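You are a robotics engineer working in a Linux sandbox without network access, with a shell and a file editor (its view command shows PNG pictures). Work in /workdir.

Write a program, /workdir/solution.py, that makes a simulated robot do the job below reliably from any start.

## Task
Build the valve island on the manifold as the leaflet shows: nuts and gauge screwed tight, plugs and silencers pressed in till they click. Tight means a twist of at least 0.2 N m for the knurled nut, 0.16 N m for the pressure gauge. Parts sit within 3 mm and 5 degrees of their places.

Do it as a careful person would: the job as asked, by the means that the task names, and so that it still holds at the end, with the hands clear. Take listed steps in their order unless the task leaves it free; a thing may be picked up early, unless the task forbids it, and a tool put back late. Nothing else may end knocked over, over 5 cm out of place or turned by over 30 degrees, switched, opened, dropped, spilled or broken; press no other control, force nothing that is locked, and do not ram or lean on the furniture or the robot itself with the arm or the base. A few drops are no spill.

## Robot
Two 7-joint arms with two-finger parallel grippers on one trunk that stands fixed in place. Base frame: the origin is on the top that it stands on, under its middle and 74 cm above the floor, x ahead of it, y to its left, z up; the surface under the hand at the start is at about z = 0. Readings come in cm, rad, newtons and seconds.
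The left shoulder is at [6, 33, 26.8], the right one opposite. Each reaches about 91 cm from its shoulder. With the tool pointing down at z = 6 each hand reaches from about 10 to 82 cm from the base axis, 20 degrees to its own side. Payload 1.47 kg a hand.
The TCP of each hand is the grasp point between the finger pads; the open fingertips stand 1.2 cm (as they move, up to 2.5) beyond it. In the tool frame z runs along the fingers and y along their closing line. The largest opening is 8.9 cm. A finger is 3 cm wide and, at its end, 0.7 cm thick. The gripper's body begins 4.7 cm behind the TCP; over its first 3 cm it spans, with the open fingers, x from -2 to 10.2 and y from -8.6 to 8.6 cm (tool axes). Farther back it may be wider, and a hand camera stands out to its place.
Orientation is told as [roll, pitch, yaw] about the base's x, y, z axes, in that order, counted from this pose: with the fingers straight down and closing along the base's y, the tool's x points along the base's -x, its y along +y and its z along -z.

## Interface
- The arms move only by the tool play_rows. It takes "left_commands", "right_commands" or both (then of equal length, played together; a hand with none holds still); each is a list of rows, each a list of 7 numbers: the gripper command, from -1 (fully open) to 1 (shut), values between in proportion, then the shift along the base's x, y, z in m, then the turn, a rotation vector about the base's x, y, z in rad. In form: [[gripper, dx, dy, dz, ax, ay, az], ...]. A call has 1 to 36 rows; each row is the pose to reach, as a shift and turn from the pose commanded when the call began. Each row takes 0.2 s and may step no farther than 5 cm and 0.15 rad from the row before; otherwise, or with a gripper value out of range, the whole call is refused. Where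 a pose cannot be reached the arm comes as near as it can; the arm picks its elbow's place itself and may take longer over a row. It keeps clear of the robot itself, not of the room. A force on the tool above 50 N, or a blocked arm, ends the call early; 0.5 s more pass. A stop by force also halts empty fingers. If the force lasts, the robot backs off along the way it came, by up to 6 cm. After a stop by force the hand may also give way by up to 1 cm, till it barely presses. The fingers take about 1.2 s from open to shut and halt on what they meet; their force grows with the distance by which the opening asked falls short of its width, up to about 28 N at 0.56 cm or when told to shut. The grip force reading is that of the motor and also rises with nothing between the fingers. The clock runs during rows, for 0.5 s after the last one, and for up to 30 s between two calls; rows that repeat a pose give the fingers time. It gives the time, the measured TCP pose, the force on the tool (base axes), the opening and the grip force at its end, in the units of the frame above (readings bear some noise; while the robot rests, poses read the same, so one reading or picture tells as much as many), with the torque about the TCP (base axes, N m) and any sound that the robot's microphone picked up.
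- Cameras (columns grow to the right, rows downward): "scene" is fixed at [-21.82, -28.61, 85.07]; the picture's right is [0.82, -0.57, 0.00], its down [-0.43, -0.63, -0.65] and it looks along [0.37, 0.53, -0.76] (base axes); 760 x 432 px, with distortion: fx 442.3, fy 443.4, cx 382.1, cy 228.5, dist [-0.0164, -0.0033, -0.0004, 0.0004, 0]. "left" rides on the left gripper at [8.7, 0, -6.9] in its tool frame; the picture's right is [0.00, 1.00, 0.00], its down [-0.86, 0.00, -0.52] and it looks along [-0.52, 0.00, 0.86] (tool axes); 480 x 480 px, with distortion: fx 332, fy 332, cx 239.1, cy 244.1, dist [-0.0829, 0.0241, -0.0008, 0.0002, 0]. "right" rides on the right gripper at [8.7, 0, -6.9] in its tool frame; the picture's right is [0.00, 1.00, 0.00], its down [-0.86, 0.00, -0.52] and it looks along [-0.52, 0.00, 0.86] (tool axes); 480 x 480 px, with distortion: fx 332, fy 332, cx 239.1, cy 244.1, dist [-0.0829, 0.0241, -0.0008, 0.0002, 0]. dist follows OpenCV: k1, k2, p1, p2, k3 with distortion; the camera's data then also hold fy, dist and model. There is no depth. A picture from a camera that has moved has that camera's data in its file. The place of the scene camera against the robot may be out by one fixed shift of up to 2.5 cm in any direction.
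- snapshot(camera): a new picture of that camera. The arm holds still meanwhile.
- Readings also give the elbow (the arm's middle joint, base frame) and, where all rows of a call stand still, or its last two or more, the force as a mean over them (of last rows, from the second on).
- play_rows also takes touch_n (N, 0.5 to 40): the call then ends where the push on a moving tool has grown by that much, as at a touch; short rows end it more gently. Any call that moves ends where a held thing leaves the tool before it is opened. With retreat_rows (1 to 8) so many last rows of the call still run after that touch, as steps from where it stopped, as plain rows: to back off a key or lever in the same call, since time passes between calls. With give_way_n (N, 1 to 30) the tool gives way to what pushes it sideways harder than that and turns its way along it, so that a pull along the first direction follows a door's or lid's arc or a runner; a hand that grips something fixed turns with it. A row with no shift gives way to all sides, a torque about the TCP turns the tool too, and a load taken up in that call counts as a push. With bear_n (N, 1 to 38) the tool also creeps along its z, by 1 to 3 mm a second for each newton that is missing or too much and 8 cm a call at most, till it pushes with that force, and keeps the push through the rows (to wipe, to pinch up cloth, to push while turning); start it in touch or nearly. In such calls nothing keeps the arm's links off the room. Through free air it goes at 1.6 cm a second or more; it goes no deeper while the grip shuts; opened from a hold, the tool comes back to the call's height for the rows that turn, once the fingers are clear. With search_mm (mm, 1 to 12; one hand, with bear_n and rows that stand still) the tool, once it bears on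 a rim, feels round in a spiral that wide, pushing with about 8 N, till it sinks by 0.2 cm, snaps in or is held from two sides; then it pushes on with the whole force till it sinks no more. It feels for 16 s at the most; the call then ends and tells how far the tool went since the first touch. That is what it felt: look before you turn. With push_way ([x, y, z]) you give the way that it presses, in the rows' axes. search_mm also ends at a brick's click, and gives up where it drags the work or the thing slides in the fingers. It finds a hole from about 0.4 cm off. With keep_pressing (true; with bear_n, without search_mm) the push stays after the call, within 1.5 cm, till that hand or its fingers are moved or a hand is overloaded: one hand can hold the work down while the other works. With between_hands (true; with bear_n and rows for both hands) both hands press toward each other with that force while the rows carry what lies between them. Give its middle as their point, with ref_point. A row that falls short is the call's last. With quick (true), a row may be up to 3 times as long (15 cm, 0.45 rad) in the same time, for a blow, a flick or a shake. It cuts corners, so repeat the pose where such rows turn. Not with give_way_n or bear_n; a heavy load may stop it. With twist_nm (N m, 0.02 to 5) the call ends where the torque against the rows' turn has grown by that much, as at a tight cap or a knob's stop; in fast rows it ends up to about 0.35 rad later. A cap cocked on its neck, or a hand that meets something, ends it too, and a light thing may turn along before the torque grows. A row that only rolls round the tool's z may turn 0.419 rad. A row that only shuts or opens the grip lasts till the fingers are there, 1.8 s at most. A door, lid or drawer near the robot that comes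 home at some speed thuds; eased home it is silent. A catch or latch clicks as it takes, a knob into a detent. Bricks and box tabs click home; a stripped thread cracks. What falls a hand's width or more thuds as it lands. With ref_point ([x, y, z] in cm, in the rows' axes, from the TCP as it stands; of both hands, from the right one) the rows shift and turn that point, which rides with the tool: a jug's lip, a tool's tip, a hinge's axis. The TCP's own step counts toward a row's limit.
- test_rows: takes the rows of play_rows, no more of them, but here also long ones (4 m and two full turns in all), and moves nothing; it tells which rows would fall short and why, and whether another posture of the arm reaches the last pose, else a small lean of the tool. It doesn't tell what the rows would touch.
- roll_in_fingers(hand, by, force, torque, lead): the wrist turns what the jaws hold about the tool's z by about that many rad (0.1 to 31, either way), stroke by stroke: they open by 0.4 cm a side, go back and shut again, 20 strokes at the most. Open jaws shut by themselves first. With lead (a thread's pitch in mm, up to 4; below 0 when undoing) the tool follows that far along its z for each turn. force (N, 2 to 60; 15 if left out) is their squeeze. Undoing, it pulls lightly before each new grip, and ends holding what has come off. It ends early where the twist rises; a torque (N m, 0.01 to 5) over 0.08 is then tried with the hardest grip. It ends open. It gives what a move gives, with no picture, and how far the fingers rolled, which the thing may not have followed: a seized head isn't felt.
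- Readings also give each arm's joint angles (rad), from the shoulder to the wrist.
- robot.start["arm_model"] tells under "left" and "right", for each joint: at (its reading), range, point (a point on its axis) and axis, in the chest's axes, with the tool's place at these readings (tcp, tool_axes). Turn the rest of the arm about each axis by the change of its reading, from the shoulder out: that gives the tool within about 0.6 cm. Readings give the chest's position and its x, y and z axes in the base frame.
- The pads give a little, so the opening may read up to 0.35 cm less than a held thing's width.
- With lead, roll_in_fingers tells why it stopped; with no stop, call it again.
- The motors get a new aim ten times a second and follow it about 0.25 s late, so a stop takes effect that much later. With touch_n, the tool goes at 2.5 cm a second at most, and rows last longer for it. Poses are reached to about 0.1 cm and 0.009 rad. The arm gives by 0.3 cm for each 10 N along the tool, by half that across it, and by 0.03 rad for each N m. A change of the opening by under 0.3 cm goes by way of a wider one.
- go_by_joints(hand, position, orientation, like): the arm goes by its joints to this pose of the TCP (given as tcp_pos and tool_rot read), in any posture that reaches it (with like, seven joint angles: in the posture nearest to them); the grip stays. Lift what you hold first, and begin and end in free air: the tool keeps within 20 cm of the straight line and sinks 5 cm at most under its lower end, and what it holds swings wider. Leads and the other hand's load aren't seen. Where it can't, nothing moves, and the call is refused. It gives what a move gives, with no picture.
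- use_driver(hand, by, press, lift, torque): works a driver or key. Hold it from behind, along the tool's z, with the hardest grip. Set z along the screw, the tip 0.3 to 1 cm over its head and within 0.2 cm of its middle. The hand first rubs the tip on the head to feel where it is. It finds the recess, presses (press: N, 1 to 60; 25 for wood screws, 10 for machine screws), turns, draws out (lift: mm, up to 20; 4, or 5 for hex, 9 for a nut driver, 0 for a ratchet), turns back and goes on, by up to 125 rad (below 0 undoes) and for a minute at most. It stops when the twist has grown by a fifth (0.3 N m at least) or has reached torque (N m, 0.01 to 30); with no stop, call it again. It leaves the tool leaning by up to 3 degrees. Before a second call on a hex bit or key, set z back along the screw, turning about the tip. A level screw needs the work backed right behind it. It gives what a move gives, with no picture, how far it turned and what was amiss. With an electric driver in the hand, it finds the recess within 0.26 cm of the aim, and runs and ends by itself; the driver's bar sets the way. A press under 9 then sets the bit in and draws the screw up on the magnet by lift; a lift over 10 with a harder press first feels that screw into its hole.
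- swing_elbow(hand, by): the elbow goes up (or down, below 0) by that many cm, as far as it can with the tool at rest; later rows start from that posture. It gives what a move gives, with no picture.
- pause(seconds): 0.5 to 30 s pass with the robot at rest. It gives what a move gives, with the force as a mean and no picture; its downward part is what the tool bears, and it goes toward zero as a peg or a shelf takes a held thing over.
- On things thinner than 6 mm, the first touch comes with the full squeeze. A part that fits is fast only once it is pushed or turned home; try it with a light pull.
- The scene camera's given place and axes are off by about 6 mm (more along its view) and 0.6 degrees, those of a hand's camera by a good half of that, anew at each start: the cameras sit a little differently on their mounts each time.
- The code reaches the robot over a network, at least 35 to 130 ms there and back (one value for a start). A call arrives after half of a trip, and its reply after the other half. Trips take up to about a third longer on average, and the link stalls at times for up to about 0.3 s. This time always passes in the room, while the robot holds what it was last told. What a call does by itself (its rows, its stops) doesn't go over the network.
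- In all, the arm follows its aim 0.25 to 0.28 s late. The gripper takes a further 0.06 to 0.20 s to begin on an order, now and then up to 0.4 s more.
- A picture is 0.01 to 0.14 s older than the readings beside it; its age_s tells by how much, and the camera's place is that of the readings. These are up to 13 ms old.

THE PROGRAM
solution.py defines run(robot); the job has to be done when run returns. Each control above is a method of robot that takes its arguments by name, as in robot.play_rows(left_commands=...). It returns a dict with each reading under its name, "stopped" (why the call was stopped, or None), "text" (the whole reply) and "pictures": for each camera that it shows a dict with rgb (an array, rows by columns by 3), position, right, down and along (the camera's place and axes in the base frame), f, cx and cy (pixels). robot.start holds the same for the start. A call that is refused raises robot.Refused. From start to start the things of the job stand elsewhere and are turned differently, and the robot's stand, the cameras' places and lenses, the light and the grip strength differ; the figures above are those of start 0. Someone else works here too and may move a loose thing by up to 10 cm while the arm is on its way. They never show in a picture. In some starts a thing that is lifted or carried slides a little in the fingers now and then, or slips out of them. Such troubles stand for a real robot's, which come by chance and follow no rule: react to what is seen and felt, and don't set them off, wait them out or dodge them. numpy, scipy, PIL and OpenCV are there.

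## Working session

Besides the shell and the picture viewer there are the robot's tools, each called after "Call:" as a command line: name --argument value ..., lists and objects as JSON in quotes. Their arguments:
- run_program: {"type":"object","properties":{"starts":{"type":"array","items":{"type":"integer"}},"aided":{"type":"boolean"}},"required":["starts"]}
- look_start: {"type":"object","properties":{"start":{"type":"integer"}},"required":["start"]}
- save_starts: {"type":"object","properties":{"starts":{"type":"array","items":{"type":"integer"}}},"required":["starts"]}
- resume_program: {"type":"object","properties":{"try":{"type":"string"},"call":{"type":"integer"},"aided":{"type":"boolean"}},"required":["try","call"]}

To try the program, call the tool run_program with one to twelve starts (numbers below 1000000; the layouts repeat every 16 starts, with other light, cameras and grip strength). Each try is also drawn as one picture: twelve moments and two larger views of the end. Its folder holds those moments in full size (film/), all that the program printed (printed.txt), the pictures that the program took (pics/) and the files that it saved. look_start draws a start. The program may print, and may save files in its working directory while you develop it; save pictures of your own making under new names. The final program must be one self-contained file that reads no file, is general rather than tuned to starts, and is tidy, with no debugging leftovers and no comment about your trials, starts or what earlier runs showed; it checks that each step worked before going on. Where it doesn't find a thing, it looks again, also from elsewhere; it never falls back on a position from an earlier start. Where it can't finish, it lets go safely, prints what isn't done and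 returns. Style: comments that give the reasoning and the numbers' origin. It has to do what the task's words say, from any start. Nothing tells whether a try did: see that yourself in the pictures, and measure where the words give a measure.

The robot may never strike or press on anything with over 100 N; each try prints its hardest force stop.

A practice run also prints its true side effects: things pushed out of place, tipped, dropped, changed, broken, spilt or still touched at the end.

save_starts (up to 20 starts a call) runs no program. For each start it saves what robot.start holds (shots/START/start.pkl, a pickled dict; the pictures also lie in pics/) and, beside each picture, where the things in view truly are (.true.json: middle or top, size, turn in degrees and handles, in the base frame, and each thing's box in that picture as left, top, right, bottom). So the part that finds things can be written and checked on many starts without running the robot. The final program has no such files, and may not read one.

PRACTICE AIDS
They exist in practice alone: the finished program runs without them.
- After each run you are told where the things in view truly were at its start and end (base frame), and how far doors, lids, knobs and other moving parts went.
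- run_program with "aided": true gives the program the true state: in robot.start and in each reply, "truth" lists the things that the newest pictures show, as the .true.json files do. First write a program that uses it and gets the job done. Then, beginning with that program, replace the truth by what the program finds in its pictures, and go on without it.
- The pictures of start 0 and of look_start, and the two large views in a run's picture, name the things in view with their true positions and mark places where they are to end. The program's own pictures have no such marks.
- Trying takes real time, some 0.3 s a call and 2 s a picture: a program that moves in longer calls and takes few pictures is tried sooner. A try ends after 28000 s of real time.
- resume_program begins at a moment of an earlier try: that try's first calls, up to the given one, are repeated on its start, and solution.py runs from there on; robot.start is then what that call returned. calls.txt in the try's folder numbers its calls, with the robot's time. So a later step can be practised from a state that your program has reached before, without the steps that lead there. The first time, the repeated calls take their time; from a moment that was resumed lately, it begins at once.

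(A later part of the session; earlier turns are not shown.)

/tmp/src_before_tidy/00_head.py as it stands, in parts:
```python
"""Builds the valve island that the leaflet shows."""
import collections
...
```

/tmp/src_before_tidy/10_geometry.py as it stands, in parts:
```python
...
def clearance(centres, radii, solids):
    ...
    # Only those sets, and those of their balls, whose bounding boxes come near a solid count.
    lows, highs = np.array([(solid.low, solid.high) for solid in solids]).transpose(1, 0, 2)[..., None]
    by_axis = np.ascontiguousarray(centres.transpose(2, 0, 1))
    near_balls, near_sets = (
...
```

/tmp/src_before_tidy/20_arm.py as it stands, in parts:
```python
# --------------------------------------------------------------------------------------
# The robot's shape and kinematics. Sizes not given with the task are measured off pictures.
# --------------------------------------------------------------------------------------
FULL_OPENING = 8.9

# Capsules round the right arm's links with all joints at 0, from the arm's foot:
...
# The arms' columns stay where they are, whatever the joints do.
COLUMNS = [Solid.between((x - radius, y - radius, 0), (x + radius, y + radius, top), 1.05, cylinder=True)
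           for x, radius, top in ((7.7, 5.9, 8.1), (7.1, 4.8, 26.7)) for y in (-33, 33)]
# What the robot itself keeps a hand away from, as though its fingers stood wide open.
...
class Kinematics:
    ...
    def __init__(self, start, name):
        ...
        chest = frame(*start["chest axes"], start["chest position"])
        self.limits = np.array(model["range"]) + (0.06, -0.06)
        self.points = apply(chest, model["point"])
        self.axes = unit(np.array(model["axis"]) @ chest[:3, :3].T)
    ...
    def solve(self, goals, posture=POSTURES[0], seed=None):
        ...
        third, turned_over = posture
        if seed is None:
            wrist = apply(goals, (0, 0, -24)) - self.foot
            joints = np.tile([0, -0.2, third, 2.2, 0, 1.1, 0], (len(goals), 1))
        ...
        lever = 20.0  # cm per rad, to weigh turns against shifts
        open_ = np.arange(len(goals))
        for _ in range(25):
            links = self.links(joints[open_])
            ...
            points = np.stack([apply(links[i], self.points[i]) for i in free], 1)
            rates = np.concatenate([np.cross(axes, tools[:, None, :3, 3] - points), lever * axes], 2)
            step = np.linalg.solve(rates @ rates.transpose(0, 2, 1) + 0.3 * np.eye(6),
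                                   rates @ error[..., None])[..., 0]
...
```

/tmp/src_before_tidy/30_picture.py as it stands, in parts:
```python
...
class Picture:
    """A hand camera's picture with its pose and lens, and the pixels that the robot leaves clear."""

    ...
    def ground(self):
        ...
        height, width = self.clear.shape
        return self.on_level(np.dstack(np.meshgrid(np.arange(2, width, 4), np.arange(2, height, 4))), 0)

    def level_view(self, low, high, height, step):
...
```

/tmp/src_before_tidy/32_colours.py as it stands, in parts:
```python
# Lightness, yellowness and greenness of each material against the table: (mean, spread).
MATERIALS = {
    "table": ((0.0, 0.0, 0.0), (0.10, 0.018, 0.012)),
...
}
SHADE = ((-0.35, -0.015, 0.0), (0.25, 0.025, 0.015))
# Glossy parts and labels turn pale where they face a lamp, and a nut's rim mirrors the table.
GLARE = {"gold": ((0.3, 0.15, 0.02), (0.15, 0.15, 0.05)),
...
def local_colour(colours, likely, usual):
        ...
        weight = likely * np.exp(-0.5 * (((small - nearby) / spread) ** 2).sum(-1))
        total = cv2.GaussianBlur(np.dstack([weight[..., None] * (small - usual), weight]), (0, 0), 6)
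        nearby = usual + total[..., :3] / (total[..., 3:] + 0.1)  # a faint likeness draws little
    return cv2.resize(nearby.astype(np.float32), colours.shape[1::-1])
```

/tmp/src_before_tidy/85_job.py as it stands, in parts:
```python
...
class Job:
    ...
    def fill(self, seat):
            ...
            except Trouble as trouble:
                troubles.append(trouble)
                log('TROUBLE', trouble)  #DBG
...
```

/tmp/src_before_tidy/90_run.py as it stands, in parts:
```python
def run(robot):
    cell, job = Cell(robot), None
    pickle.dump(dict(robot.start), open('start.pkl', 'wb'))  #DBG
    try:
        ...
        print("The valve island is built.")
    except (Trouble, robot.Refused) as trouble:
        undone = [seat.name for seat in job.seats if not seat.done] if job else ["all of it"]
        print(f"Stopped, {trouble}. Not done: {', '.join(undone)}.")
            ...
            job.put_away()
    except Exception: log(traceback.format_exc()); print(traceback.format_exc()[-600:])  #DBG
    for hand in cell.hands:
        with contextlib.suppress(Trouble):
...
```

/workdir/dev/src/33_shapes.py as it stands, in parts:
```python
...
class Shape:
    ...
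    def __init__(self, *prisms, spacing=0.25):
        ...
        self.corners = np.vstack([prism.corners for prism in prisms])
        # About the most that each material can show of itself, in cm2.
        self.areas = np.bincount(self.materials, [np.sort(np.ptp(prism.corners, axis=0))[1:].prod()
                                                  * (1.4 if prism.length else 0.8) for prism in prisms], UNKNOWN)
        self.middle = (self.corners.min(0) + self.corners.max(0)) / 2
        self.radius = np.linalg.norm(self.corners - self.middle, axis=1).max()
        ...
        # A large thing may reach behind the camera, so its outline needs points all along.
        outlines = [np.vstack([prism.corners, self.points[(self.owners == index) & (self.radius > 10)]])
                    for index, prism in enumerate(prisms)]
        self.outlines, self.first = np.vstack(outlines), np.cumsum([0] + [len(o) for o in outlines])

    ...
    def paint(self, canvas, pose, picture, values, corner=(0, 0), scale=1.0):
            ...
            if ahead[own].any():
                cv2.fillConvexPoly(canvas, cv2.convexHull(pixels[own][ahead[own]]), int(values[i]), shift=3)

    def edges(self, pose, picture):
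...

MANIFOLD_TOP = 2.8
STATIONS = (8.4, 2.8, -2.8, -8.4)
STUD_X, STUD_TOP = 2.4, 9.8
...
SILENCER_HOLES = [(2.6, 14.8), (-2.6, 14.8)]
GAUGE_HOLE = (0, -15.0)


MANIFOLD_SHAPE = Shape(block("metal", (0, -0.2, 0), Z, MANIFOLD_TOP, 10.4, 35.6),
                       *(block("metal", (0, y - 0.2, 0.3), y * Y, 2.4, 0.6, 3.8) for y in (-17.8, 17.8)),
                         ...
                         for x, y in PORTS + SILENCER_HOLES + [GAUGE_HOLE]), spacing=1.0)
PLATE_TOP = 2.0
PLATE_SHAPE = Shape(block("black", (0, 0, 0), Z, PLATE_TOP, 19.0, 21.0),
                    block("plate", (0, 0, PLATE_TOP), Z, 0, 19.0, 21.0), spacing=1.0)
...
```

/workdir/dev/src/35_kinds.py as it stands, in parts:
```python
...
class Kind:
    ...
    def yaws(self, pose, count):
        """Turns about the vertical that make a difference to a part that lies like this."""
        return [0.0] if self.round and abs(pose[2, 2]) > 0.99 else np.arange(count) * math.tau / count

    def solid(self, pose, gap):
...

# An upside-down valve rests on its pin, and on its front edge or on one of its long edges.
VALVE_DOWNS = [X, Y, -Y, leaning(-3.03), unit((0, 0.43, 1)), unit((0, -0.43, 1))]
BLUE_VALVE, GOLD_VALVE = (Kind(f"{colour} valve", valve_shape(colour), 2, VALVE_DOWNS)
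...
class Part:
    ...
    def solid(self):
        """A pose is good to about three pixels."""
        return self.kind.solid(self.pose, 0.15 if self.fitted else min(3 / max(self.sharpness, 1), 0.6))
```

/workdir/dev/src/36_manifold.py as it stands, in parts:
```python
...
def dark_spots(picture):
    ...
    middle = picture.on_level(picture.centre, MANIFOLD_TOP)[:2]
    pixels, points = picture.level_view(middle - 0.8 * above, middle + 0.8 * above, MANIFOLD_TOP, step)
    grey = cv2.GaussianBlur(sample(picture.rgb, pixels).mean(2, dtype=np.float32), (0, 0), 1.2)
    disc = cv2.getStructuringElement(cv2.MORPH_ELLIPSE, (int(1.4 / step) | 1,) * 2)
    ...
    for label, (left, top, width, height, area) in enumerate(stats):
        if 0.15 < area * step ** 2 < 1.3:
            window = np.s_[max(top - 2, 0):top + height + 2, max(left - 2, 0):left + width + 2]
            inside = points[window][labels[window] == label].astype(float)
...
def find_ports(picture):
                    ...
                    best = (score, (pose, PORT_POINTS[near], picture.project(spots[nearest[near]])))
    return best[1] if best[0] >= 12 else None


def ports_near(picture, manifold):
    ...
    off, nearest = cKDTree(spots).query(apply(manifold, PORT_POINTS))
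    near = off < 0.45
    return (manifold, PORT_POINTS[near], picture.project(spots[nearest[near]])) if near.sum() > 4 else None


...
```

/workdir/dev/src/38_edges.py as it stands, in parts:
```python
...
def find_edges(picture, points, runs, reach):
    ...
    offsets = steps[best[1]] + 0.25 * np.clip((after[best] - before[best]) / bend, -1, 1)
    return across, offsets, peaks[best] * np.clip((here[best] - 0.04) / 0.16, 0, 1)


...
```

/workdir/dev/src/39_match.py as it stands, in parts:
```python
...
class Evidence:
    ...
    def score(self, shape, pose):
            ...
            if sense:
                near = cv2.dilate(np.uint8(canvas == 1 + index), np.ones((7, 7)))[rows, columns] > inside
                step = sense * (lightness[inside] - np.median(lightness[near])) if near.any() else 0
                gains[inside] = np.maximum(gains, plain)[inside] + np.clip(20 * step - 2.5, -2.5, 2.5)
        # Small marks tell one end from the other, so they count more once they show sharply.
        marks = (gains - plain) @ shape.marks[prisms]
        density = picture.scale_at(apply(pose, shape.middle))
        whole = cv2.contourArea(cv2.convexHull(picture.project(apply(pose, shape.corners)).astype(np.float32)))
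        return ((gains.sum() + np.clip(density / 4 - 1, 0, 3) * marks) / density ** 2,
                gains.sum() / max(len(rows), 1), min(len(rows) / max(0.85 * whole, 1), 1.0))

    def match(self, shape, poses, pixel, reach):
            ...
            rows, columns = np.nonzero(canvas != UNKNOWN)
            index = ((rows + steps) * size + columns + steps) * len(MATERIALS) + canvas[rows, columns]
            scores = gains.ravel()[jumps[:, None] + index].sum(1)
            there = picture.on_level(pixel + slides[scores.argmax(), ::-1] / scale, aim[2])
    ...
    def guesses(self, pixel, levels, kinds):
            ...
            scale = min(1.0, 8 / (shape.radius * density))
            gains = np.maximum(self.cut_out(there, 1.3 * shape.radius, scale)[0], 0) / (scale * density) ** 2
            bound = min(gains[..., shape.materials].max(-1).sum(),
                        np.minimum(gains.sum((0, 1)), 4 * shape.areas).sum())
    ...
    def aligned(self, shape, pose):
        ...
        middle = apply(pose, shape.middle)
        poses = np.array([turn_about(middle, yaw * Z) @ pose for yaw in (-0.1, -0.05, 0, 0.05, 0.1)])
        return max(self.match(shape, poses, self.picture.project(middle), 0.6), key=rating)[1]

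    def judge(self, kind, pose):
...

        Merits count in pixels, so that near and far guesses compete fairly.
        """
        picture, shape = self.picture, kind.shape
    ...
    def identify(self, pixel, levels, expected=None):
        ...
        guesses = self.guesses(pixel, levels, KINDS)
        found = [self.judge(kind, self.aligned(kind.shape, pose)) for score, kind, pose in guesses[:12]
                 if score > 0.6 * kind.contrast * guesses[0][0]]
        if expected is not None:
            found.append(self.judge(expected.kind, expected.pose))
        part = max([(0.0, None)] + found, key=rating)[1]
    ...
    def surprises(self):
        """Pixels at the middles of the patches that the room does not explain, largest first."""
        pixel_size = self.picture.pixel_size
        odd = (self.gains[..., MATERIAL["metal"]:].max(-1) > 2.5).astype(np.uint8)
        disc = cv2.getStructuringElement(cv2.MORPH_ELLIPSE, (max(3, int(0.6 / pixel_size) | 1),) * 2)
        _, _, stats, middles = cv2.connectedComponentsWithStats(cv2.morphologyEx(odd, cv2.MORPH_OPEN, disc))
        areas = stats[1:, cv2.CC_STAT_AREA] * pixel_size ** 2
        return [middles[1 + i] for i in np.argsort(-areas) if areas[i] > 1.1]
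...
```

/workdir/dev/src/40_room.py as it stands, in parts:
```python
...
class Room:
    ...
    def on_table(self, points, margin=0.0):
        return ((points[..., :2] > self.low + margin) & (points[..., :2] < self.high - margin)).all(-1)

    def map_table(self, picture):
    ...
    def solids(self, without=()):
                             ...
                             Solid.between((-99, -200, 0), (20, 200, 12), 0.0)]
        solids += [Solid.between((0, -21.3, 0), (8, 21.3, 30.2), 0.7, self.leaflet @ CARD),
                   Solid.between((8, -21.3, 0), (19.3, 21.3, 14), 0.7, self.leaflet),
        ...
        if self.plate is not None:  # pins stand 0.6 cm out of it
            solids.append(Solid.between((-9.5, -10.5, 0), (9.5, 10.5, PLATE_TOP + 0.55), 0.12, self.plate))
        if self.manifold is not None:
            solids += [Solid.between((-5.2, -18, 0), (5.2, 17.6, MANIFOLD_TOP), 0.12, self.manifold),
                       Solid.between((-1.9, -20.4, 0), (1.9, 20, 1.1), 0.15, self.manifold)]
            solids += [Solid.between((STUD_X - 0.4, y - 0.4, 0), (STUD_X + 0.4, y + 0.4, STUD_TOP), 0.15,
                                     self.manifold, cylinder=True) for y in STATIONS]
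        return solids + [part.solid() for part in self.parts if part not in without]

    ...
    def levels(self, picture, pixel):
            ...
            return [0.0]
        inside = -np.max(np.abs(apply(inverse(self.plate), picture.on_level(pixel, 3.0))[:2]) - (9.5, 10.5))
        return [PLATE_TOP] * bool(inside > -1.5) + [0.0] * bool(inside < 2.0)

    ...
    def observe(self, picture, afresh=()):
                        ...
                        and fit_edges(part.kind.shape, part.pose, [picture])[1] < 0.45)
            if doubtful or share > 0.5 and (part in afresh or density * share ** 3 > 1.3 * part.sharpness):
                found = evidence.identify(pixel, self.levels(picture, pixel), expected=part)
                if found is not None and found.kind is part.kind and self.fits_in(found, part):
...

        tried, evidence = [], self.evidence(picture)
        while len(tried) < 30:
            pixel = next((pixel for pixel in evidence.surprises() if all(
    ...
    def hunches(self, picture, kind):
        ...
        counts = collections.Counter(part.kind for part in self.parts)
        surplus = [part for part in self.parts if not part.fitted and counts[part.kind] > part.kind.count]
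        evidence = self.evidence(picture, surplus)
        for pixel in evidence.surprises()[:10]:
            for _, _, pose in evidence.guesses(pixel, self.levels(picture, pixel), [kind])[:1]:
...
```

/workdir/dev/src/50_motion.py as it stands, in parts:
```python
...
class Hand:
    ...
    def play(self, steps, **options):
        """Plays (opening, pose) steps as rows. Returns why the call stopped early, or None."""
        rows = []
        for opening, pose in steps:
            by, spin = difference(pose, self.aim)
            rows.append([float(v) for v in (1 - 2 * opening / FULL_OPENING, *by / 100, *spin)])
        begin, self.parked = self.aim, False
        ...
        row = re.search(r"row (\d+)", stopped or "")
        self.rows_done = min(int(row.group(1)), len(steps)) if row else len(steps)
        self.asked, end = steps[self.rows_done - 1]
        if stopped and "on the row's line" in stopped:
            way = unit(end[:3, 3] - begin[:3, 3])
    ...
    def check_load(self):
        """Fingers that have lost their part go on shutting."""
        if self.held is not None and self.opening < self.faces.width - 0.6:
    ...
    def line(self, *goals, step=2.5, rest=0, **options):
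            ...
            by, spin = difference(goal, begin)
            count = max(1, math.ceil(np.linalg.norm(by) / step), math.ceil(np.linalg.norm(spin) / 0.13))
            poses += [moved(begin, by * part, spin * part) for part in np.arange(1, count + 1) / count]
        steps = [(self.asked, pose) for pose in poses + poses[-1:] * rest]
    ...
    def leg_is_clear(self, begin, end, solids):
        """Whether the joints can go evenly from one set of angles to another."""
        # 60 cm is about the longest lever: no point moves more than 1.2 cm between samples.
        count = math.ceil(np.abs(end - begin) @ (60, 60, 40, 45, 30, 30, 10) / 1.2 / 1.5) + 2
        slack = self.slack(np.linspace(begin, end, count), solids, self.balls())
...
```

```bash
cat > /tmp/t1.py <<'EOF'
import sys; sys.path.insert(0,'/tmp')
from sub import *
sub('00_head.py','"""Builds the valve island that the leaflet shows."""','''"""Builds the valve island that the leaflet shows: on each of the manifold's four stations a
valve, a coil, a knurled nut and a plug, and then the two silencers and the gauge.

1. Survey. The hand cameras picture the table. The manifold's pattern of ports gives its pose and
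   calibrates the cameras. The other things are told by their colours and placed by their edges.
2. Fetching. For each seat in turn, a hand, a grasp and a posture are chosen that serve both where
   the part lies and at its seat. The part is pictured again from just above, since it may have
   been moved. One that lies the wrong way up, or that only the wrong hand reaches, is first set
   down in the open.
3. Fitting, by feel. Valves and coils slide down their stud, plugs and silencers are pushed till
   they click, and nuts and gauge are turned till the wrist reads more twist than the task asks.
4. Checking. The opening tells whether a part is still held, a picture whether it has slid in the
   fingers, and another picture or the fingertips whether it sits in its place. After a trouble,
   the next step is chosen afresh from how things then stand.

Where the numbers come from: the robot's limits and delays are from its description. Sizes and
colours are measured off close, calibrated pictures, and the seats' heights and forces by touch.
Costs only rank the choices. A threshold lies between what a right and a wrong outcome read.
"""''')

sub('10_geometry.py','''    lows, highs = np.array([(solid.low, solid.high) for solid in solids]).transpose(1, 0, 2)[..., None]
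''','''    lows = np.array([solid.low for solid in solids])[..., None]
    highs = np.array([solid.high for solid in solids])[..., None]
''')

sub('20_arm.py','''COLUMNS = [Solid.between((x - radius, y - radius, 0), (x + radius, y + radius, top), 1.05, cylinder=True)
           for x, radius, top in ((7.7, 5.9, 8.1), (7.1, 4.8, 26.7)) for y in (-33, 33)]''',
'''COLUMNS = [Solid(shift((x, y, top / 2)), (radius, radius, top / 2), 1.05, cylinder=True)
           for x, radius, top in ((7.7, 5.9, 8.1), (7.1, 4.8, 26.7)) for y in (-33, 33)]''')
sub('20_arm.py','''            rates = np.concatenate([np.cross(axes, tools[:, None, :3, 3] - points), lever * axes], 2)
''','''            rates = np.dstack([np.cross(axes, tools[:, None, :3, 3] - points), lever * axes])
''')
sub('20_arm.py','''        self.limits = np.array(model["range"]) + (0.06, -0.06)
''','''        self.limits = np.array(model["range"]) + (0.06, -0.06)  # leaves room for small corrections
''')
sub('20_arm.py','''        if seed is None:
            wrist =''','''        if seed is None:  # begin with the elbow up, the arm toward the wrist and the tool rolled in
            wrist =''')
sub('20_arm.py','''        open_ = np.arange(len(goals))
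''','''        unsolved = np.arange(len(goals))
''')
f='/workdir/dev/src/20_arm.py'; s=open(f).read().replace('open_[','unsolved[').replace('[open_]','[unsolved]').replace('(open_','(unsolved').replace(' open_ ',' unsolved '); assert 'open_' not in s; open(f,'w').write(s)

sub('30_picture.py','''"""A hand camera's picture with its pose and lens, and the pixels that the robot leaves clear."""''','''"""A hand camera's picture, its pose and lens, and the pixels that the robot leaves clear."""''')
sub('30_picture.py','''        return self.on_level(np.dstack(np.meshgrid(np.arange(2, width, 4), np.arange(2, height, 4))), 0)
''','''        pixels = np.dstack(np.meshgrid(np.arange(2, width, 4), np.arange(2, height, 4)))
        return self.on_level(pixels, 0)
''')

sub('32_colours.py','''# Lightness, yellowness and greenness of each material against the table: (mean, spread).
''','''# --------------------------------------------------------------------------------------
# Colours, measured on the things' faces as they turn toward and away from the light
# --------------------------------------------------------------------------------------
# Lightness, yellowness and greenness of each material against the table: (mean, spread).
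''')
sub('32_colours.py','''SHADE = ((-0.35, -0.015, 0.0), (0.25, 0.025, 0.015))
''','''SHADE = ((-0.35, -0.015, 0.0), (0.25, 0.025, 0.015))  # darkens a surface but hardly tints it
''')
sub('32_colours.py','''        total = cv2.GaussianBlur(np.dstack([weight[..., None] * (small - usual), weight]), (0, 0), 6)
''','''        weighted = np.dstack([weight[..., None] * (small - usual), weight])
        total = cv2.GaussianBlur(weighted, (0, 0), 6)
''')

sub('33_shapes.py','''        # About the most that each material can show of itself, in cm2.
        self.areas = np.bincount(self.materials, [np.sort(np.ptp(prism.corners, axis=0))[1:].prod()
                                                  * (1.4 if prism.length else 0.8) for prism in prisms], UNKNOWN)
''','''        # About the most that each material can show of itself, in cm2: a body seen across an
        # edge shows 1.4 of its largest side, and a disc 0.8 of its square.
        sides = [np.sort(np.ptp(prism.corners, axis=0))[1:].prod() * (1.4 if prism.length else 0.8)
                 for prism in prisms]
        self.areas = np.bincount(self.materials, sides, UNKNOWN)
''')
sub('33_shapes.py','''        outlines = [np.vstack([prism.corners, self.points[(self.owners == index) & (self.radius > 10)]])
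                    for index, prism in enumerate(prisms)]
''','''        large = self.radius > 10
        outlines = [np.vstack([prism.corners, self.points[(self.owners == index) & large]])
                    for index, prism in enumerate(prisms)]
''')
sub('33_shapes.py','''                cv2.fillConvexPoly(canvas, cv2.convexHull(pixels[own][ahead[own]]), int(values[i]), shift=3)
''','''                hull = cv2.convexHull(pixels[own][ahead[own]])
                cv2.fillConvexPoly(canvas, hull, int(values[i]), shift=3)  # in eighths of a pixel
''')
sub('33_shapes.py','''GAUGE_HOLE = (0, -15.0)


MANIFOLD_SHAPE''','''GAUGE_HOLE = (0, -15.0)
MANIFOLD_SHAPE''')
sub('33_shapes.py','''MANIFOLD_TOP = 2.8
''','''# The manifold's frame: the origin under the middle of its ports, y toward the silencers' end.
MANIFOLD_TOP = 2.8
''')
sub('33_shapes.py','''PLATE_TOP = 2.0
''','''PLATE_TOP = 2.0  # of the plate on which small parts are laid out
''')

sub('35_kinds.py','''        return [0.0] if self.round and abs(pose[2, 2]) > 0.99 else np.arange(count) * math.tau / count
''','''        on_axis = self.round and abs(pose[2, 2]) > 0.99
        return [0.0] if on_axis else np.arange(count) * math.tau / count
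''')
sub('35_kinds.py','''        return self.kind.solid(self.pose, 0.15 if self.fitted else min(3 / max(self.sharpness, 1), 0.6))
''','''        gap = 0.15 if self.fitted else min(3 / max(self.sharpness, 1), 0.6)
        return self.kind.solid(self.pose, gap)
''')
sub('35_kinds.py','''# An upside-down valve rests on its pin, and on its front edge or on one of its long edges.
''','''# The slanting ways of lying follow from the shapes: a part rests on two of its edges. An
# upside-down valve rests on its pin, and on its front edge or on one of its long edges.
''')

sub('36_manifold.py','''    pixels, points = picture.level_view(middle - 0.8 * above, middle + 0.8 * above, MANIFOLD_TOP, step)
''','''    reach = 0.8 * above  # the lens takes in 0.72 of the distance to each side
    pixels, points = picture.level_view(middle - reach, middle + reach, MANIFOLD_TOP, step)
''')
sub('36_manifold.py','''        if 0.15 < area * step ** 2 < 1.3:
''','''        if 0.15 < area * step ** 2 < 1.3:  # a port has 0.55 cm2, the gauge's hole 0.95
''')
sub('36_manifold.py','''    return best[1] if best[0] >= 12 else None
''','''    return best[1] if best[0] >= 12 else None  # of 21, with all ports and holes in view
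''')
sub('36_manifold.py','''    near = off < 0.45
    return (manifold, PORT_POINTS[near], picture.project(spots[nearest[near]])) if near.sum() > 4 else None
''','''    near = off < 0.45  # well short of halfway to the next port
    if near.sum() < 5:
        return None
    return manifold, PORT_POINTS[near], picture.project(spots[nearest[near]])
''')

sub('38_edges.py','''    return across, offsets, peaks[best] * np.clip((here[best] - 0.04) / 0.16, 0, 1)
''','''    # Grain alone makes steps of 4 % in the colours; one of 20 % is an edge beyond doubt.
    return across, offsets, peaks[best] * np.clip((here[best] - 0.04) / 0.16, 0, 1)
''')

sub('39_match.py','''                near = cv2.dilate(np.uint8(canvas == 1 + index), np.ones((7, 7)))[rows, columns] > inside
                step = sense * (lightness[inside] - np.median(lightness[near])) if near.any() else 0
                gains[inside] = np.maximum(gains, plain)[inside] + np.clip(20 * step - 2.5, -2.5, 2.5)
''','''                wider = cv2.dilate(np.uint8(canvas == 1 + index), np.ones((7, 7)))
                near = wider[rows, columns] > inside
                step = sense * (lightness[inside] - np.median(lightness[near])) if near.any() else 0
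                bonus = np.clip(20 * step - 2.5, -2.5, 2.5)  # nothing at half the step of 0.25
                gains[inside] = np.maximum(gains, plain)[inside] + bonus
''')
sub('39_match.py','''        whole = cv2.contourArea(cv2.convexHull(picture.project(apply(pose, shape.corners)).astype(np.float32)))
''','''        corners = picture.project(apply(pose, shape.corners)).astype(np.float32)
        whole = 0.85 * cv2.contourArea(cv2.convexHull(corners))  # the parts don't fill their hulls
''')
sub('39_match.py','max(0.85 * whole, 1)','max(whole, 1)')
sub('39_match.py','''            index = ((rows + steps) * size + columns + steps) * len(MATERIALS) + canvas[rows, columns]
''','''            cells = (rows + steps) * size + columns + steps
            index = cells * len(MATERIALS) + canvas[rows, columns]
''')
sub('39_match.py','''            gains = np.maximum(self.cut_out(there, 1.3 * shape.radius, scale)[0], 0) / (scale * density) ** 2
''','''            gains, _ = self.cut_out(there, 1.3 * shape.radius, scale)
            gains = np.maximum(gains, 0) / (scale * density) ** 2
''')
sub('39_match.py','''        poses = np.array([turn_about(middle, yaw * Z) @ pose for yaw in (-0.1, -0.05, 0, 0.05, 0.1)])
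''','''        yaws = (-0.1, -0.05, 0, 0.05, 0.1)  # the guesses are 0.26 apart
        poses = np.array([turn_about(middle, yaw * Z) @ pose for yaw in yaws])
''')
sub('39_match.py','''        Merits count in pixels, so that near and far guesses compete fairly.
''','''        Merits count in pixels, so that near and far guesses compete fairly. Chance confirms about
        a fifth of any outline, and a part that is there mostly over half of its own.
''')
sub('39_match.py','''        found = [self.judge(kind, self.aligned(kind.shape, pose)) for score, kind, pose in guesses[:12]
                 if score > 0.6 * kind.contrast * guesses[0][0]]
''','''        found = [self.judge(kind, self.aligned(kind.shape, pose))
                 for score, kind, pose in guesses[:12]
                 if score > 0.6 * kind.contrast * guesses[0][0]]
''')
sub('39_match.py','''        """Pixels at the middles of the patches that the room does not explain, largest first."""
''','''        """Pixels at the middles of the patches that the room does not explain, largest first.

        Streaks under 0.6 cm wide are the rims of known things; any part shows 2 cm2 or more.
        """
''')
sub('39_match.py','''        disc = cv2.getStructuringElement(cv2.MORPH_ELLIPSE, (max(3, int(0.6 / pixel_size) | 1),) * 2)
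        _, _, stats, middles = cv2.connectedComponentsWithStats(cv2.morphologyEx(odd, cv2.MORPH_OPEN, disc))
''','''        width = max(3, int(0.6 / pixel_size) | 1)
        disc = cv2.getStructuringElement(cv2.MORPH_ELLIPSE, (width, width))
        patches = cv2.morphologyEx(odd, cv2.MORPH_OPEN, disc)
        _, _, stats, middles = cv2.connectedComponentsWithStats(patches)
''')

sub('40_room.py','''        return ((points[..., :2] > self.low + margin) & (points[..., :2] < self.high - margin)).all(-1)
''','''        points = points[..., :2]
        return ((points > self.low + margin) & (points < self.high - margin)).all(-1)
''')
sub('40_room.py','''            solids.append(Solid.between((-9.5, -10.5, 0), (9.5, 10.5, PLATE_TOP + 0.55), 0.12, self.plate))
        if self.manifold is not None:
            solids += [Solid.between((-5.2, -18, 0), (5.2, 17.6, MANIFOLD_TOP), 0.12, self.manifold),
                       Solid.between((-1.9, -20.4, 0), (1.9, 20, 1.1), 0.15, self.manifold)]
            solids += [Solid.between((STUD_X - 0.4, y - 0.4, 0), (STUD_X + 0.4, y + 0.4, STUD_TOP), 0.15,
                                     self.manifold, cylinder=True) for y in STATIONS]
''','''            top = PLATE_TOP + 0.55
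            solids.append(Solid.between((-9.5, -10.5, 0), (9.5, 10.5, top), 0.12, self.plate))
        if self.manifold is not None:  # its body, its feet and its studs
            pose = self.manifold
            solids += [Solid.between((-5.2, -18, 0), (5.2, 17.6, MANIFOLD_TOP), 0.12, pose),
                       Solid.between((-1.9, -20.4, 0), (1.9, 20, 1.1), 0.15, pose)]
            solids += [Solid.between((STUD_X - 0.4, y - 0.4, 0), (STUD_X + 0.4, y + 0.4, STUD_TOP),
                                     0.15, pose, cylinder=True) for y in STATIONS]
''')
sub('40_room.py','''        solids += [Solid.between((0, -21.3, 0), (8, 21.3, 30.2), 0.7, self.leaflet @ CARD),''','''        # The leaflet's slanting card, its prop and its foot.
        solids += [Solid.between((0, -21.3, 0), (8, 21.3, 30.2), 0.7, self.leaflet @ CARD),''')
sub('40_room.py','''        inside = -np.max(np.abs(apply(inverse(self.plate), picture.on_level(pixel, 3.0))[:2]) - (9.5, 10.5))
''','''        point = apply(inverse(self.plate), picture.on_level(pixel, PLATE_TOP + 1.0))
        inside = -np.max(np.abs(point[:2]) - (9.5, 10.5))
''')
sub('40_room.py','''            if doubtful or share > 0.5 and (part in afresh or density * share ** 3 > 1.3 * part.sharpness):
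''','''            sharper = density * share ** 3 > 1.3 * part.sharpness
            if doubtful or share > 0.5 and (part in afresh or sharper):
''')
sub('40_room.py','''        surplus = [part for part in self.parts if not part.fitted and counts[part.kind] > part.kind.count]
''','''        surplus = [part for part in self.parts
                   if not part.fitted and counts[part.kind] > part.kind.count]
''')
sub('40_room.py','''        tried, evidence = [], self.evidence(picture)
''','''        # Whatever is then left unexplained may be a part that was not known to be there.
        tried, evidence = [], self.evidence(picture)
''')

sub('50_motion.py','''            count = max(1, math.ceil(np.linalg.norm(by) / step), math.ceil(np.linalg.norm(spin) / 0.13))
''','''            # A row may turn by 0.15 rad, and a call may have 36 rows.
            count = math.ceil(max(1, np.linalg.norm(by) / step, np.linalg.norm(spin) / 0.13))
''')
sub('50_motion.py','''        """Fingers that have lost their part go on shutting."""''','''        """Fingers that have lost their part go on shutting; on it, the pads give 0.35 cm."""''')
sub('50_motion.py','''        # 60 cm is about the longest lever: no point moves more than 1.2 cm between samples.
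        count = math.ceil(np.abs(end - begin) @ (60, 60, 40, 45, 30, 30, 10) / 1.2 / 1.5) + 2
''','''        # With these levers for the joints, no point moves more than about 1.8 cm between samples.
        count = math.ceil(np.abs(end - begin) @ (60, 60, 40, 45, 30, 30, 10) / 1.8) + 2
''')
sub('50_motion.py','''        return np.array([base_angle - third, shoulder, third, elbow, 0, math.pi - shoulder - elbow, roll])
''','''        wrist = math.pi - shoulder - elbow
        return np.array([base_angle - third, shoulder, third, elbow, 0, wrist, roll])
''')
sub('50_motion.py','''        return self.quickest(goal, vias[self.slack(vias, solids, self.balls()) > TRAVEL_GAP], solids)
''','''        vias = vias[self.slack(vias, solids, self.balls()) > TRAVEL_GAP]
        return self.quickest(goal, vias, solids)
''')
sub('50_motion.py','''        if stray < 14 and way[:, 2].min() > min(way[0, 2], way[-1, 2]) - 3 and steady and self.go(end):
''','''        sag = min(way[0, 2], way[-1, 2]) - way[:, 2].min()
        if stray < 14 and sag < 3 and steady and self.go(end):
''')
sub('50_motion.py','''        self.travel(next((joints for joints in best if self.route(joints, solids) is not None), best[0]))
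''','''        easy = (joints for joints in best if self.route(joints, solids) is not None)
        self.travel(next(easy, best[0]))
''')
sub('50_motion.py','''        """Plays (opening, pose) steps as rows. Returns why the call stopped early, or None."""
''','''        """Plays (opening, pose) steps as rows. Returns why the call stopped early, or None.

        The next rows count from the pose then commanded, so that is kept track of.
        """
''')
sub('50_motion.py','''        self.rows_done = min(int(row.group(1)), len(steps)) if row else len(steps)
        self.asked, end = steps[self.rows_done - 1]
''','''        rows_done = min(int(row.group(1)), len(steps)) if row else len(steps)
        self.asked, end = steps[rows_done - 1]
''')

sub('60_survey.py','''        self.room.manifold, mounts, misfit = calibrate(
            group[-1][0], {hand.name: hand.mount for hand in self.hands}, [seen for _, seen in group])
''','''        mounts = {hand.name: hand.mount for hand in self.hands}
        self.room.manifold, mounts, misfit = calibrate(
            group[-1][0], mounts, [seen for _, seen in group])
''')
sub('60_survey.py','''        if self.calibrate(sightings, views) > 0.4:
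''','''        if self.calibrate(sightings, views) > 0.4:  # pixels; a port's middle is good to 0.2
''')
sub('60_survey.py','''        stray = np.array([math.sin(2.4''','''        # Two unrelated rates spread the sweeps evenly over 11 cm round the lookouts.
        stray = np.array([math.sin(2.4''')

sub('70_grasps.py','''            group = next(groups) + np.clip(np.round((tips - faces.best)[:, 0] / 4.5), -1, 1).astype(int)
''','''            third = np.clip(np.round((tips - faces.best)[:, 0] / 4.5), -1, 1)  # of a long part
            group = next(groups) + third.astype(int)
''')
sub('70_grasps.py','''            covered = (np.abs(across) < 1.35) & (along < 0) & (along > -3.2)
''','''            # A pad is 3 cm wide and 4 cm long; its rim doesn't count.
            covered = (np.abs(across) < 1.35) & (along < 0) & (along > -3.2)
''')
sub('70_grasps.py','''        return np.array([tools, risen, risen @ shift(-self.back / 2 * Z), risen @ shift(-self.back * Z)])
''','''        return np.array([tools] + [risen @ shift(-part * self.back * Z) for part in (0, 0.5, 1)])
''')
sub('70_grasps.py','''            fit[some] = (rows[some][:, :3] @ balls[:, :3].T - balls[:, 3]).min(1) > -rows[some][:, 3]
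''','''            lowest = (rows[some][:, :3] @ balls[:, :3].T - balls[:, 3]).min(1)
            fit[some] = rows[some][:, 3] + lowest > 0
''')

sub('80_handling.py','''        self.site = Site(same_poses(kind, pose), depth + 0.7, 4.0, lean_cost=2.0 if kind in TIGHT else 0.5)
''','''        lean_cost = 2.0 if kind in TIGHT else 0.5
        self.site = Site(same_poses(kind, pose), depth + 0.7, 4.0, lean_cost=lean_cost)
''')
sub('80_handling.py','''    freedom = np.array([(*0.06 * across, 0, 0, 0), (*0.1 * closing, 0, 0, 0), (*0.05 * along, 0, 0, 0),
                        (0, 0, 0, *0.01 * closing), (0, 0, 0, *0.01 * along)])
''','''    freedom = np.array([(*0.06 * across, 0, 0, 0), (*0.1 * closing, 0, 0, 0),
                        (*0.05 * along, 0, 0, 0),
                        (0, 0, 0, *0.01 * closing), (0, 0, 0, *0.01 * along)])
''')
sub('80_handling.py','''        if not -0.4 < hand.opening - faces.width < 0.3:
''','''        if not -0.4 < hand.opening - faces.width < 0.3:  # the pads give up to 0.35 cm
''')
sub('80_handling.py','''    slips = np.array(list(itertools.product(np.arange(-1, 7) * 0.25, *[np.arange(-3, 4) * 0.3] * 2)))
''','''    drops, sideways = np.arange(-1, 7) * 0.25, np.arange(-3, 4) * 0.3  # steps that a fit bridges
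    slips = np.array(list(itertools.product(drops, sideways, sideways)))
''')
sub('80_handling.py','''        guess = shift(aside * np.cross(closing, Z) - drop * Z) @ turn_about(pads, tip / shape.radius * closing)
        pose, support = fit_held(picture, shape, guess @ known)
''','''        slid = shift(aside * np.cross(closing, Z) - drop * Z)
        tipped = turn_about(pads, tip / shape.radius * closing)
        pose, support = fit_held(picture, shape, slid @ tipped @ known)
''')
sub('80_handling.py','''        part.pose, part.sharpness = moved(part.pose, (access.place - part.pose)[2, 3] * Z), SHARP / 2
''','''        part.pose = moved(part.pose, (access.place - part.pose)[2, 3] * Z)
        part.sharpness = SHARP / 2  # it may have settled or tipped, so it needs a new look
''')
sub('80_handling.py','''        tool = turn(Z, quarter * math.pi / 2) @ turn(Y, lean) @ FINGERS_DOWN @ shift(-fingertip(0.0) * Z)
''','''        tool = tool_pose((0, 0, 0), 0, lean, quarter * math.pi / 2) @ shift(-fingertip(0.0) * Z)
''')
sub('80_handling.py','''            yield shift((back, aside, lift)) @ tool, abs(aside) + height + 2 * (1 - quarter % 2), group
''','''            cost = abs(aside) + height + 2 * (1 - quarter % 2)
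            yield shift((back, aside, lift)) @ tool, cost, group
''')
sub('80_handling.py','''        room = clearance(corners + np.arange(length)[:, None, None] * ahead, np.zeros(len(corners)), standing)
''','''        track = corners + np.arange(length)[:, None, None] * ahead
        room = clearance(track, np.zeros(len(corners)), standing)
''')
sub('80_handling.py','''        if abs(self.height) > 0.15:
            return False
''','''        if abs(self.height) > 0.15:  # on its catch it stands 0.33 cm too high, or more
            return False
''')
sub('80_handling.py','''            self.clicked = bool(self.hand.nudge(0.5 * Z, step=0.07, touch_n=3)) and self.height < 0.2
''','''            resists = bool(self.hand.nudge(0.5 * Z, step=0.07, touch_n=3))
            self.clicked = resists and self.height < 0.2
''')
sub('80_handling.py','''        poses = np.array([turn_about(axis, -angle * Z) @ hand.aim for angle in np.arange(1, 13) * 0.125])
''','''        angles = np.arange(1, 13) * 0.125  # up to a quarter turn, in steps that a row may take
        poses = np.array([turn_about(axis, -angle * Z) @ hand.aim for angle in angles])
''')
sub('80_handling.py','''            if not valid or abs(joints[6]) > 2.6 or hand.slack(joints[None], solids, balls)[0] < 0.1:
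''','''            slack = hand.slack(joints[None], solids, balls)[0]
            if not valid or abs(joints[6]) > 2.6 or slack < 0.1:
''')
sub('80_handling.py','''                best = (cost, hand, Access(cost, seat.pose, ways[:, begin], joints[begin], opening), span)
''','''                access = Access(cost, seat.pose, ways[:, begin], joints[begin], opening)
                best = (cost, hand, access, span)
''')
sub('80_handling.py','''            hand.line(moved(access.way[0], -1.2 * Z), step=0.15, touch_n=4 if seat.kind in TIGHT else 20)
''','''            force = 4 if seat.kind in TIGHT else 20
            hand.line(moved(access.way[0], -1.2 * Z), step=0.15, touch_n=force)
''')
sub('80_handling.py','''        self.hand, self.access, span = plan_upright(cell, seat, tips, faces.width, faces.width + 0.9,
                                                    (16, 12, 8, 6, 4))
        self.width = faces.width
''','''        self.hand, self.access, span = plan_upright(
            cell, seat, tips, self.width, self.width + 0.9, (16, 12, 8, 6, 4))
''')
sub('80_handling.py','''        self.seat, self.tight = seat, TIGHT[seat.kind]
        faces = FACES[seat.kind][0]
''','''        self.seat, self.tight, self.width = seat, TIGHT[seat.kind], FACES[seat.kind][0].width
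''')
sub('80_handling.py','''        faster than the thread does, so as to keep a light push on it."""''','''        faster than the thread's 0.02 cm a rad, so as to keep a light push on it."""''')
sub('80_handling.py','''                    if self.tighten() > 1.1 * self.tight:
''','''                    if self.tighten() > 1.1 * self.tight:  # a tenth for the reading's noise
''')
sub('80_handling.py','''        # A part that comes free on its stud runs down at a speed that grows with the force.
''','''        # A part that comes free on its stud runs down at a speed that grows with the force, so
        # those get the least. A plug gets enough to pass its catch.
''')

sub('85_job.py','''                now, later = (plan_grasp(self.cell.hands, part.kind, grasps_for(part.kind),
                                         [pick_site(part)], solids + more).cost for more in ([], island))
''','''                now, later = (plan_grasp(self.cell.hands, part.kind, grasps_for(part.kind),
                                         [pick_site(part)], solids + more).cost
                              for more in ([], island))
''')
sub('85_job.py','''            if np.abs(apply(inverse(self.room.manifold), part.middle)[0]) < 16:
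''','''            # 16 cm is half the island's width and the hand's 10.2 cm toward its camera.
            if np.abs(apply(inverse(self.room.manifold), part.middle)[0]) < 16:
''')
sub('85_job.py','''        def off_best_reach(points, hand):
''','''        def off_best_reach(points, hand):  # an arm has most postures 35 to 51 cm from its foot
''')
sub('85_job.py','''        merit = np.minimum(free, 12) - 0.25 * (off_best_reach(points, hand) + off_best_reach(points, fitter))
''','''        awkward = off_best_reach(points, hand) + off_best_reach(points, fitter)
        merit = np.minimum(free, 12) - 0.25 * awkward
''')
between('85_job.py','''        """Where to set a part down in one of its ways''','''        return min(options, key=lambda option: option[1])''','''        """Where to set a part down in one of its ways of lying, and what it then costs to go on:
        9 points for one more pick and place, 16 for two.

        Unless it is upright, only a leaning grasp takes it further: it has to lie so that the
        hand has room for that.
        """
        site, upright = self.spot(hand, seat, part, rest), part.kind.rests[0]
        if rest is upright:
            return site, 9
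        options = [(None, np.inf)]
        for extra, onward in ((9, seat.site), (16, self.spot(hand, seat, part, upright))):
            plan = plan_grasp(self.cell.hands, part.kind, grasps_for(part.kind), [site, onward],
                              self.room.solids([part]))
            if plan is not NO_PLAN:
                place = plan.accesses[0].place
                options.append((Site(place[None], 1.2, 7.0), extra + plan.cost / 2))
''')
sub('85_job.py','''        If not, it is first set down in the open: upright if it can be, or else on end or as it lies.
''','''        If not, it is first set down in the open: upright if it can be, else on end or as it lies.
''')
sub('85_job.py','''            anywhere = plan_grasp([hand], kind, grasps, sites + [self.spot(hand, own_seat, part, rest)], solids)
            if anywhere is NO_PLAN:
                continue
            site, extra = self.stage(hand, own_seat, part, rest)
            plan = NO_PLAN if site is None else plan_grasp([hand], kind, grasps, sites + [site], solids)
''','''            site = self.spot(hand, own_seat, part, rest)
            anywhere = plan_grasp([hand], kind, grasps, sites + [site], solids)
            if anywhere is NO_PLAN:
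                continue
            site, extra = self.stage(hand, own_seat, part, rest)
            plan = plan_grasp([hand], kind, grasps, sites + [site], solids) if site else NO_PLAN
''')
sub('85_job.py','''        """Goes for the part that is easiest to bring to a seat, and takes it if it is as expected."""''','''        """Goes for the part that is easiest to bring to a seat, and takes it if it is as seen."""''')
sub('85_job.py','''        for part in sorted(parts, key=lambda part: (-part.moves, tilt_of(part.pose), -part.sharpness)):
''','''        parts.sort(key=lambda part: (-part.moves, tilt_of(part.pose), -part.sharpness))
        for part in parts:
''')
sub('85_job.py','''            if options[-1][0].cost < 3.5:
''','''            if options[-1][0].cost < 3.5:  # plain at both ends: no other would do much better
''')
sub('85_job.py','''            access = plan.accesses[0]
            by, spin = difference(access.way[-1], hand.aim)
''','''            # A plan that begins elsewhere is left to the next step, which travels and looks anew.
            access = plan.accesses[0]
            by, spin = difference(access.way[-1], hand.aim)
''')
sub('85_job.py','''        if seat.fast and self.shows(seat, hand.look(), 0.27):
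''','''        if seat.fast and self.shows(seat, hand.look(), 0.27):  # the task allows 0.3 cm
''')
sub('85_job.py','''        return support > 0.42 and np.linalg.norm(by) < within and np.linalg.norm(spin) < 0.07
''','''        straight = np.linalg.norm(spin) < 0.07  # 4 degrees, of the 5 that the task allows
        return support > 0.42 and np.linalg.norm(by) < within and straight
''')
sub('85_job.py','''            site = Site(same_poses(seat.kind, moved(seat.pose, height * Z)), seat.site.rise - height, 4.0)
''','''            places = same_poses(seat.kind, moved(seat.pose, height * Z))
            site = Site(places, seat.site.rise - height, 4.0)
''')
sub('85_job.py','''def pick_site(part):
''','''def pick_site(part):
    """A lift of 1.2 cm clears the plate's pins, and from 7 cm back the camera sees all the part."""
''')
sub('85_job.py','''class Job:
    def __init__''','''class Job:
    """The seats, and the choice of the next step toward filling them."""

    def __init__''')
sub('85_job.py','''    def search(self, kind):
''','''    def search(self, kind):
        """Looks over the whole table for a kind of part, from other places than before."""
''')
sub('85_job.py','''        for _ in range(80):
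''','''        for _ in range(80):  # a seat takes 3 or 4 steps, and each mishap some 10 more
''')
EOF
python /tmp/t1.py && python /tmp/wrap.py; grep -n rows_done /workdir/dev/src/*.py | cut -c1-80
```

```text
30 107
        on_table, on_plate = ((expected == MATERIAL[name]) & (self.clear > 0)
                              for name in ("table", "plate"))
30 117
        self.costs = np.dstack([material_cost(self.colours, name).astype(np.float16)
                                for name in MATERIALS])
33 96
        one, other = ((normals * sight).sum(1) > 0
                      for normals in (self.normals, self.other_normals))
33 139
SILENCER_SHAPE = Shape(rod("white", (0, 0, 1.73), Z, 2.45, 1.6),
                       rod("white", (0, 0, 4.18), Z, 0.28, 1.34),
33 141
                       rod("navy", (0, 0, 1.73), -Z, 0.35, 1.6),
                       rod("navy", (0, 0, 1.38), -Z, 1.38, 0.74))
33 144
                    rod("white", (0, 0, 3.88), Z, 0, 3.88),
                    rod("brass", (0, 0, 1.92), -Z, 0.72, 1.4),
33 156
                       *(block("metal", (0, y - 0.2, 0.3), y * Y, 2.4, 0.6, 3.8)
                         for y in (-17.8, 17.8)),
38 17
    colours = sum(sample(picture.tones, line + side * along[:, None])
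                  for side in (-1.2, 0, 1.2)) / 3
39 25
        layers = [cv2.resize(window[..., i:i + 4], (2 * half + 1,) * 2,
                             interpolation=cv2.INTER_AREA)
39 38
        gains, plain = (self.gains[rows, columns, which]
                        for which in (materials[prisms], materials[0]))
39 98
                matches = self.match(shape, shift((0, 0, level)) @ poses, pixel,
                                     0.5 * shape.radius + 0.3)
39 101
                peaks = np.flatnonzero((scores >= np.roll(scores, 1))
                                       & (scores >= np.roll(scores, -1)))
50 111
            poses += [moved(begin, by * part, spin * part)
                      for part in np.arange(1, count + 1) / count]
50 144
        return np.minimum(self.arm.clearance(joints, solids),
                          clearance(centres, balls[:, 3], solids))
70 172
    apart = np.min([clearance(apply(tools, balls[:, :3]), balls[:, 3], other_arm)
                    for tools in ways], 0)
85 61
        raise Trouble(f"gave up on the {seat.name}"
                      + "".join(f": {last}" for last in troubles[-1:]))
85 173
        hands = sorted(self.cell.hands,
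                       key=lambda hand: abs(np.linalg.norm(point - hand.arm.foot) - 38))
85 235
        part = next((part for _, part in self.room.hunches(picture, kind)
                     if near(part.middle, point)), None)
85 327
        pose, support = fit_edges(seat.kind.shape, seat.pose, [picture], freedom,
                                  reaches=(8, 5, 3, 2, 2))
/workdir/dev/src/50_motion.py:84:        rows_done = min(int(row.group(1)), len(
/workdir/dev/src/50_motion.py:85:        self.asked, end = steps[rows_done - 1]
```

```bash
cat > /tmp/t2.py <<'EOF'
import sys; sys.path.insert(0,'/tmp')
from sub import *
sub('80_handling.py','''    drops, sideways = np.arange(-1, 7) * 0.25, np.arange(-3, 4) * 0.3  # steps that a fit bridges
    slips = np.array(list(itertools.product(drops, sideways, sideways)))
''','''    drops, others = np.arange(-1, 7) * 0.25, np.arange(-3, 4) * 0.3  # in steps that a fit bridges
    slips = np.array(list(itertools.product(drops, others, others)))
''')
sub('85_job.py','''        raise Trouble(f"gave up on the {seat.name}" + "".join(f": {last}" for last in troubles[-1:]))
''','''        raise Trouble(": ".join([f"gave up on the {seat.name}", *troubles[-1:]]))
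''')
sub('85_job.py','troubles.append(trouble)','troubles.append(str(trouble))')
sub('90_run.py','''def run(robot):
''','''def run(robot):
    """Builds the island. Where that fails, it tells what isn't done and sets down what it holds."""
''')
sub('90_run.py','''    except (Trouble, robot.Refused) as trouble:
''','''    except Exception as trouble:  # whatever it is, the hands are to end empty and clear
        log(traceback.format_exc())  #DBG
''')
sub('90_run.py','''    except Exception: log(traceback.format_exc()); print(traceback.format_exc()[-600:])  #DBG
''','')
EOF
python /tmp/t2.py && python /tmp/wrap.py write >/dev/null; cd /workdir; python dev/build.py lib; python dev/build.py final; awk 'length($0)>100' solution.py | head; grep -nE "log\(|pickle|traceback|quality|truth|DBG|open\(|start [0-9]|trial|\brun [0-9]" solution.py | head
cat > /tmp/unused.py <<'EOF'
import ast,collections,builtins,symtable
src=open('/workdir/solution.py').read(); t=ast.parse(src)
loads=collections.Counter(n.id for n in ast.walk(t) if isinstance(n,ast.Name) and isinstance(n.ctx,ast.Load))
attrs=collections.Counter(n.attr for n in ast.walk(t) if isinstance(n,ast.Attribute) and isinstance(n.ctx,ast.Load))
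top=set()
for n in t.body:
    if isinstance(n,(ast.FunctionDef,ast.ClassDef)): top.add(n.name)
    elif isinstance(n,(ast.Import,ast.ImportFrom)): top|={(a.asname or a.name) for a in n.names}
    elif isinstance(n,ast.Assign): top|={m.id for x in n.targets for m in ast.walk(x) if isinstance(m,ast.Name)}
print('unused top',[n for n in top if not loads[n]])
print('unused methods',[m.name for c in t.body if isinstance(c,ast.ClassDef) for m in c.body if isinstance(m,ast.FunctionDef) and not attrs[m.name] and not m.name.startswith('__')])
print('unread attrs',{n.attr for n in ast.walk(t) if isinstance(n,ast.Attribute) and isinstance(n.ctx,ast.Store) and not attrs[n.attr]})
def walk(s):
    for c in s.get_children():
        for y in c.get_symbols():
            if y.is_global() and y.is_referenced() and y.get_name() not in top and not hasattr(builtins,y.get_name()): print('UNDEFINED',c.get_name(),y.get_name())
        walk(c)
walk(symtable.symtable(src,'s','exec'))
for f in ast.walk(t):
    if isinstance(f,ast.FunctionDef):
        l={n.id for n in ast.walk(f) if isinstance(n,ast.Name) and isinstance(n.ctx,ast.Load)}
        s={n.id for n in ast.walk(f) if isinstance(n,ast.Name) and isinstance(n.ctx,ast.Store)}|{a.arg for a in f.args.args}
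        u=s-l-{'_','self'}
        if u: print('unused local',f.name,u)
EOF
python /tmp/unused.py; python -c "
import solution; print('import ok')"; rm -rf __pycache__; tail -25 solution.py
```

```text
/workdir/dev/lib.py 2951 lines
/workdir/solution.py 2883 lines
436:        self.tones = np.log(self.rgb.astype(np.float32) + 20)
561:    return 4 * np.log1p(np.einsum("...i,...i", off, off) / 8) + float(np.log(spread).sum())
1182:            trial = pose @ flat(change[0], change[1], 0, change[2] / shape.radius)
1183:            if total(trial) > best:
1184:                pose, best = trial, total(trial)
unused top []
unused methods ['force']
unread attrs {'left'}
unused local take {'pose'}
import ok
        raise Trouble(f"the top of the {seat.name} was {height:.1f} cm off its height")


def run(robot):
    """Builds the island. Where that fails, it tells what isn't done and sets down what it holds."""
    cell, job = Cell(robot), None
    try:
        for tries_left in (2, 1, 0):
            try:
                cell.survey()
                break
            except Trouble:
                if not tries_left:
                    raise
        job = Job(cell)
        job.build()
        print("The valve island is built.")
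    except Exception as trouble:  # whatever it is, the hands are to end empty and clear
        undone = [seat.name for seat in job.seats if not seat.done] if job else ["all of it"]
        print(f"Stopped, {trouble}. Not done: {', '.join(undone)}.")
        if job:
            job.put_away()
    for hand in cell.hands:
        with contextlib.suppress(Trouble):
            hand.park()
```

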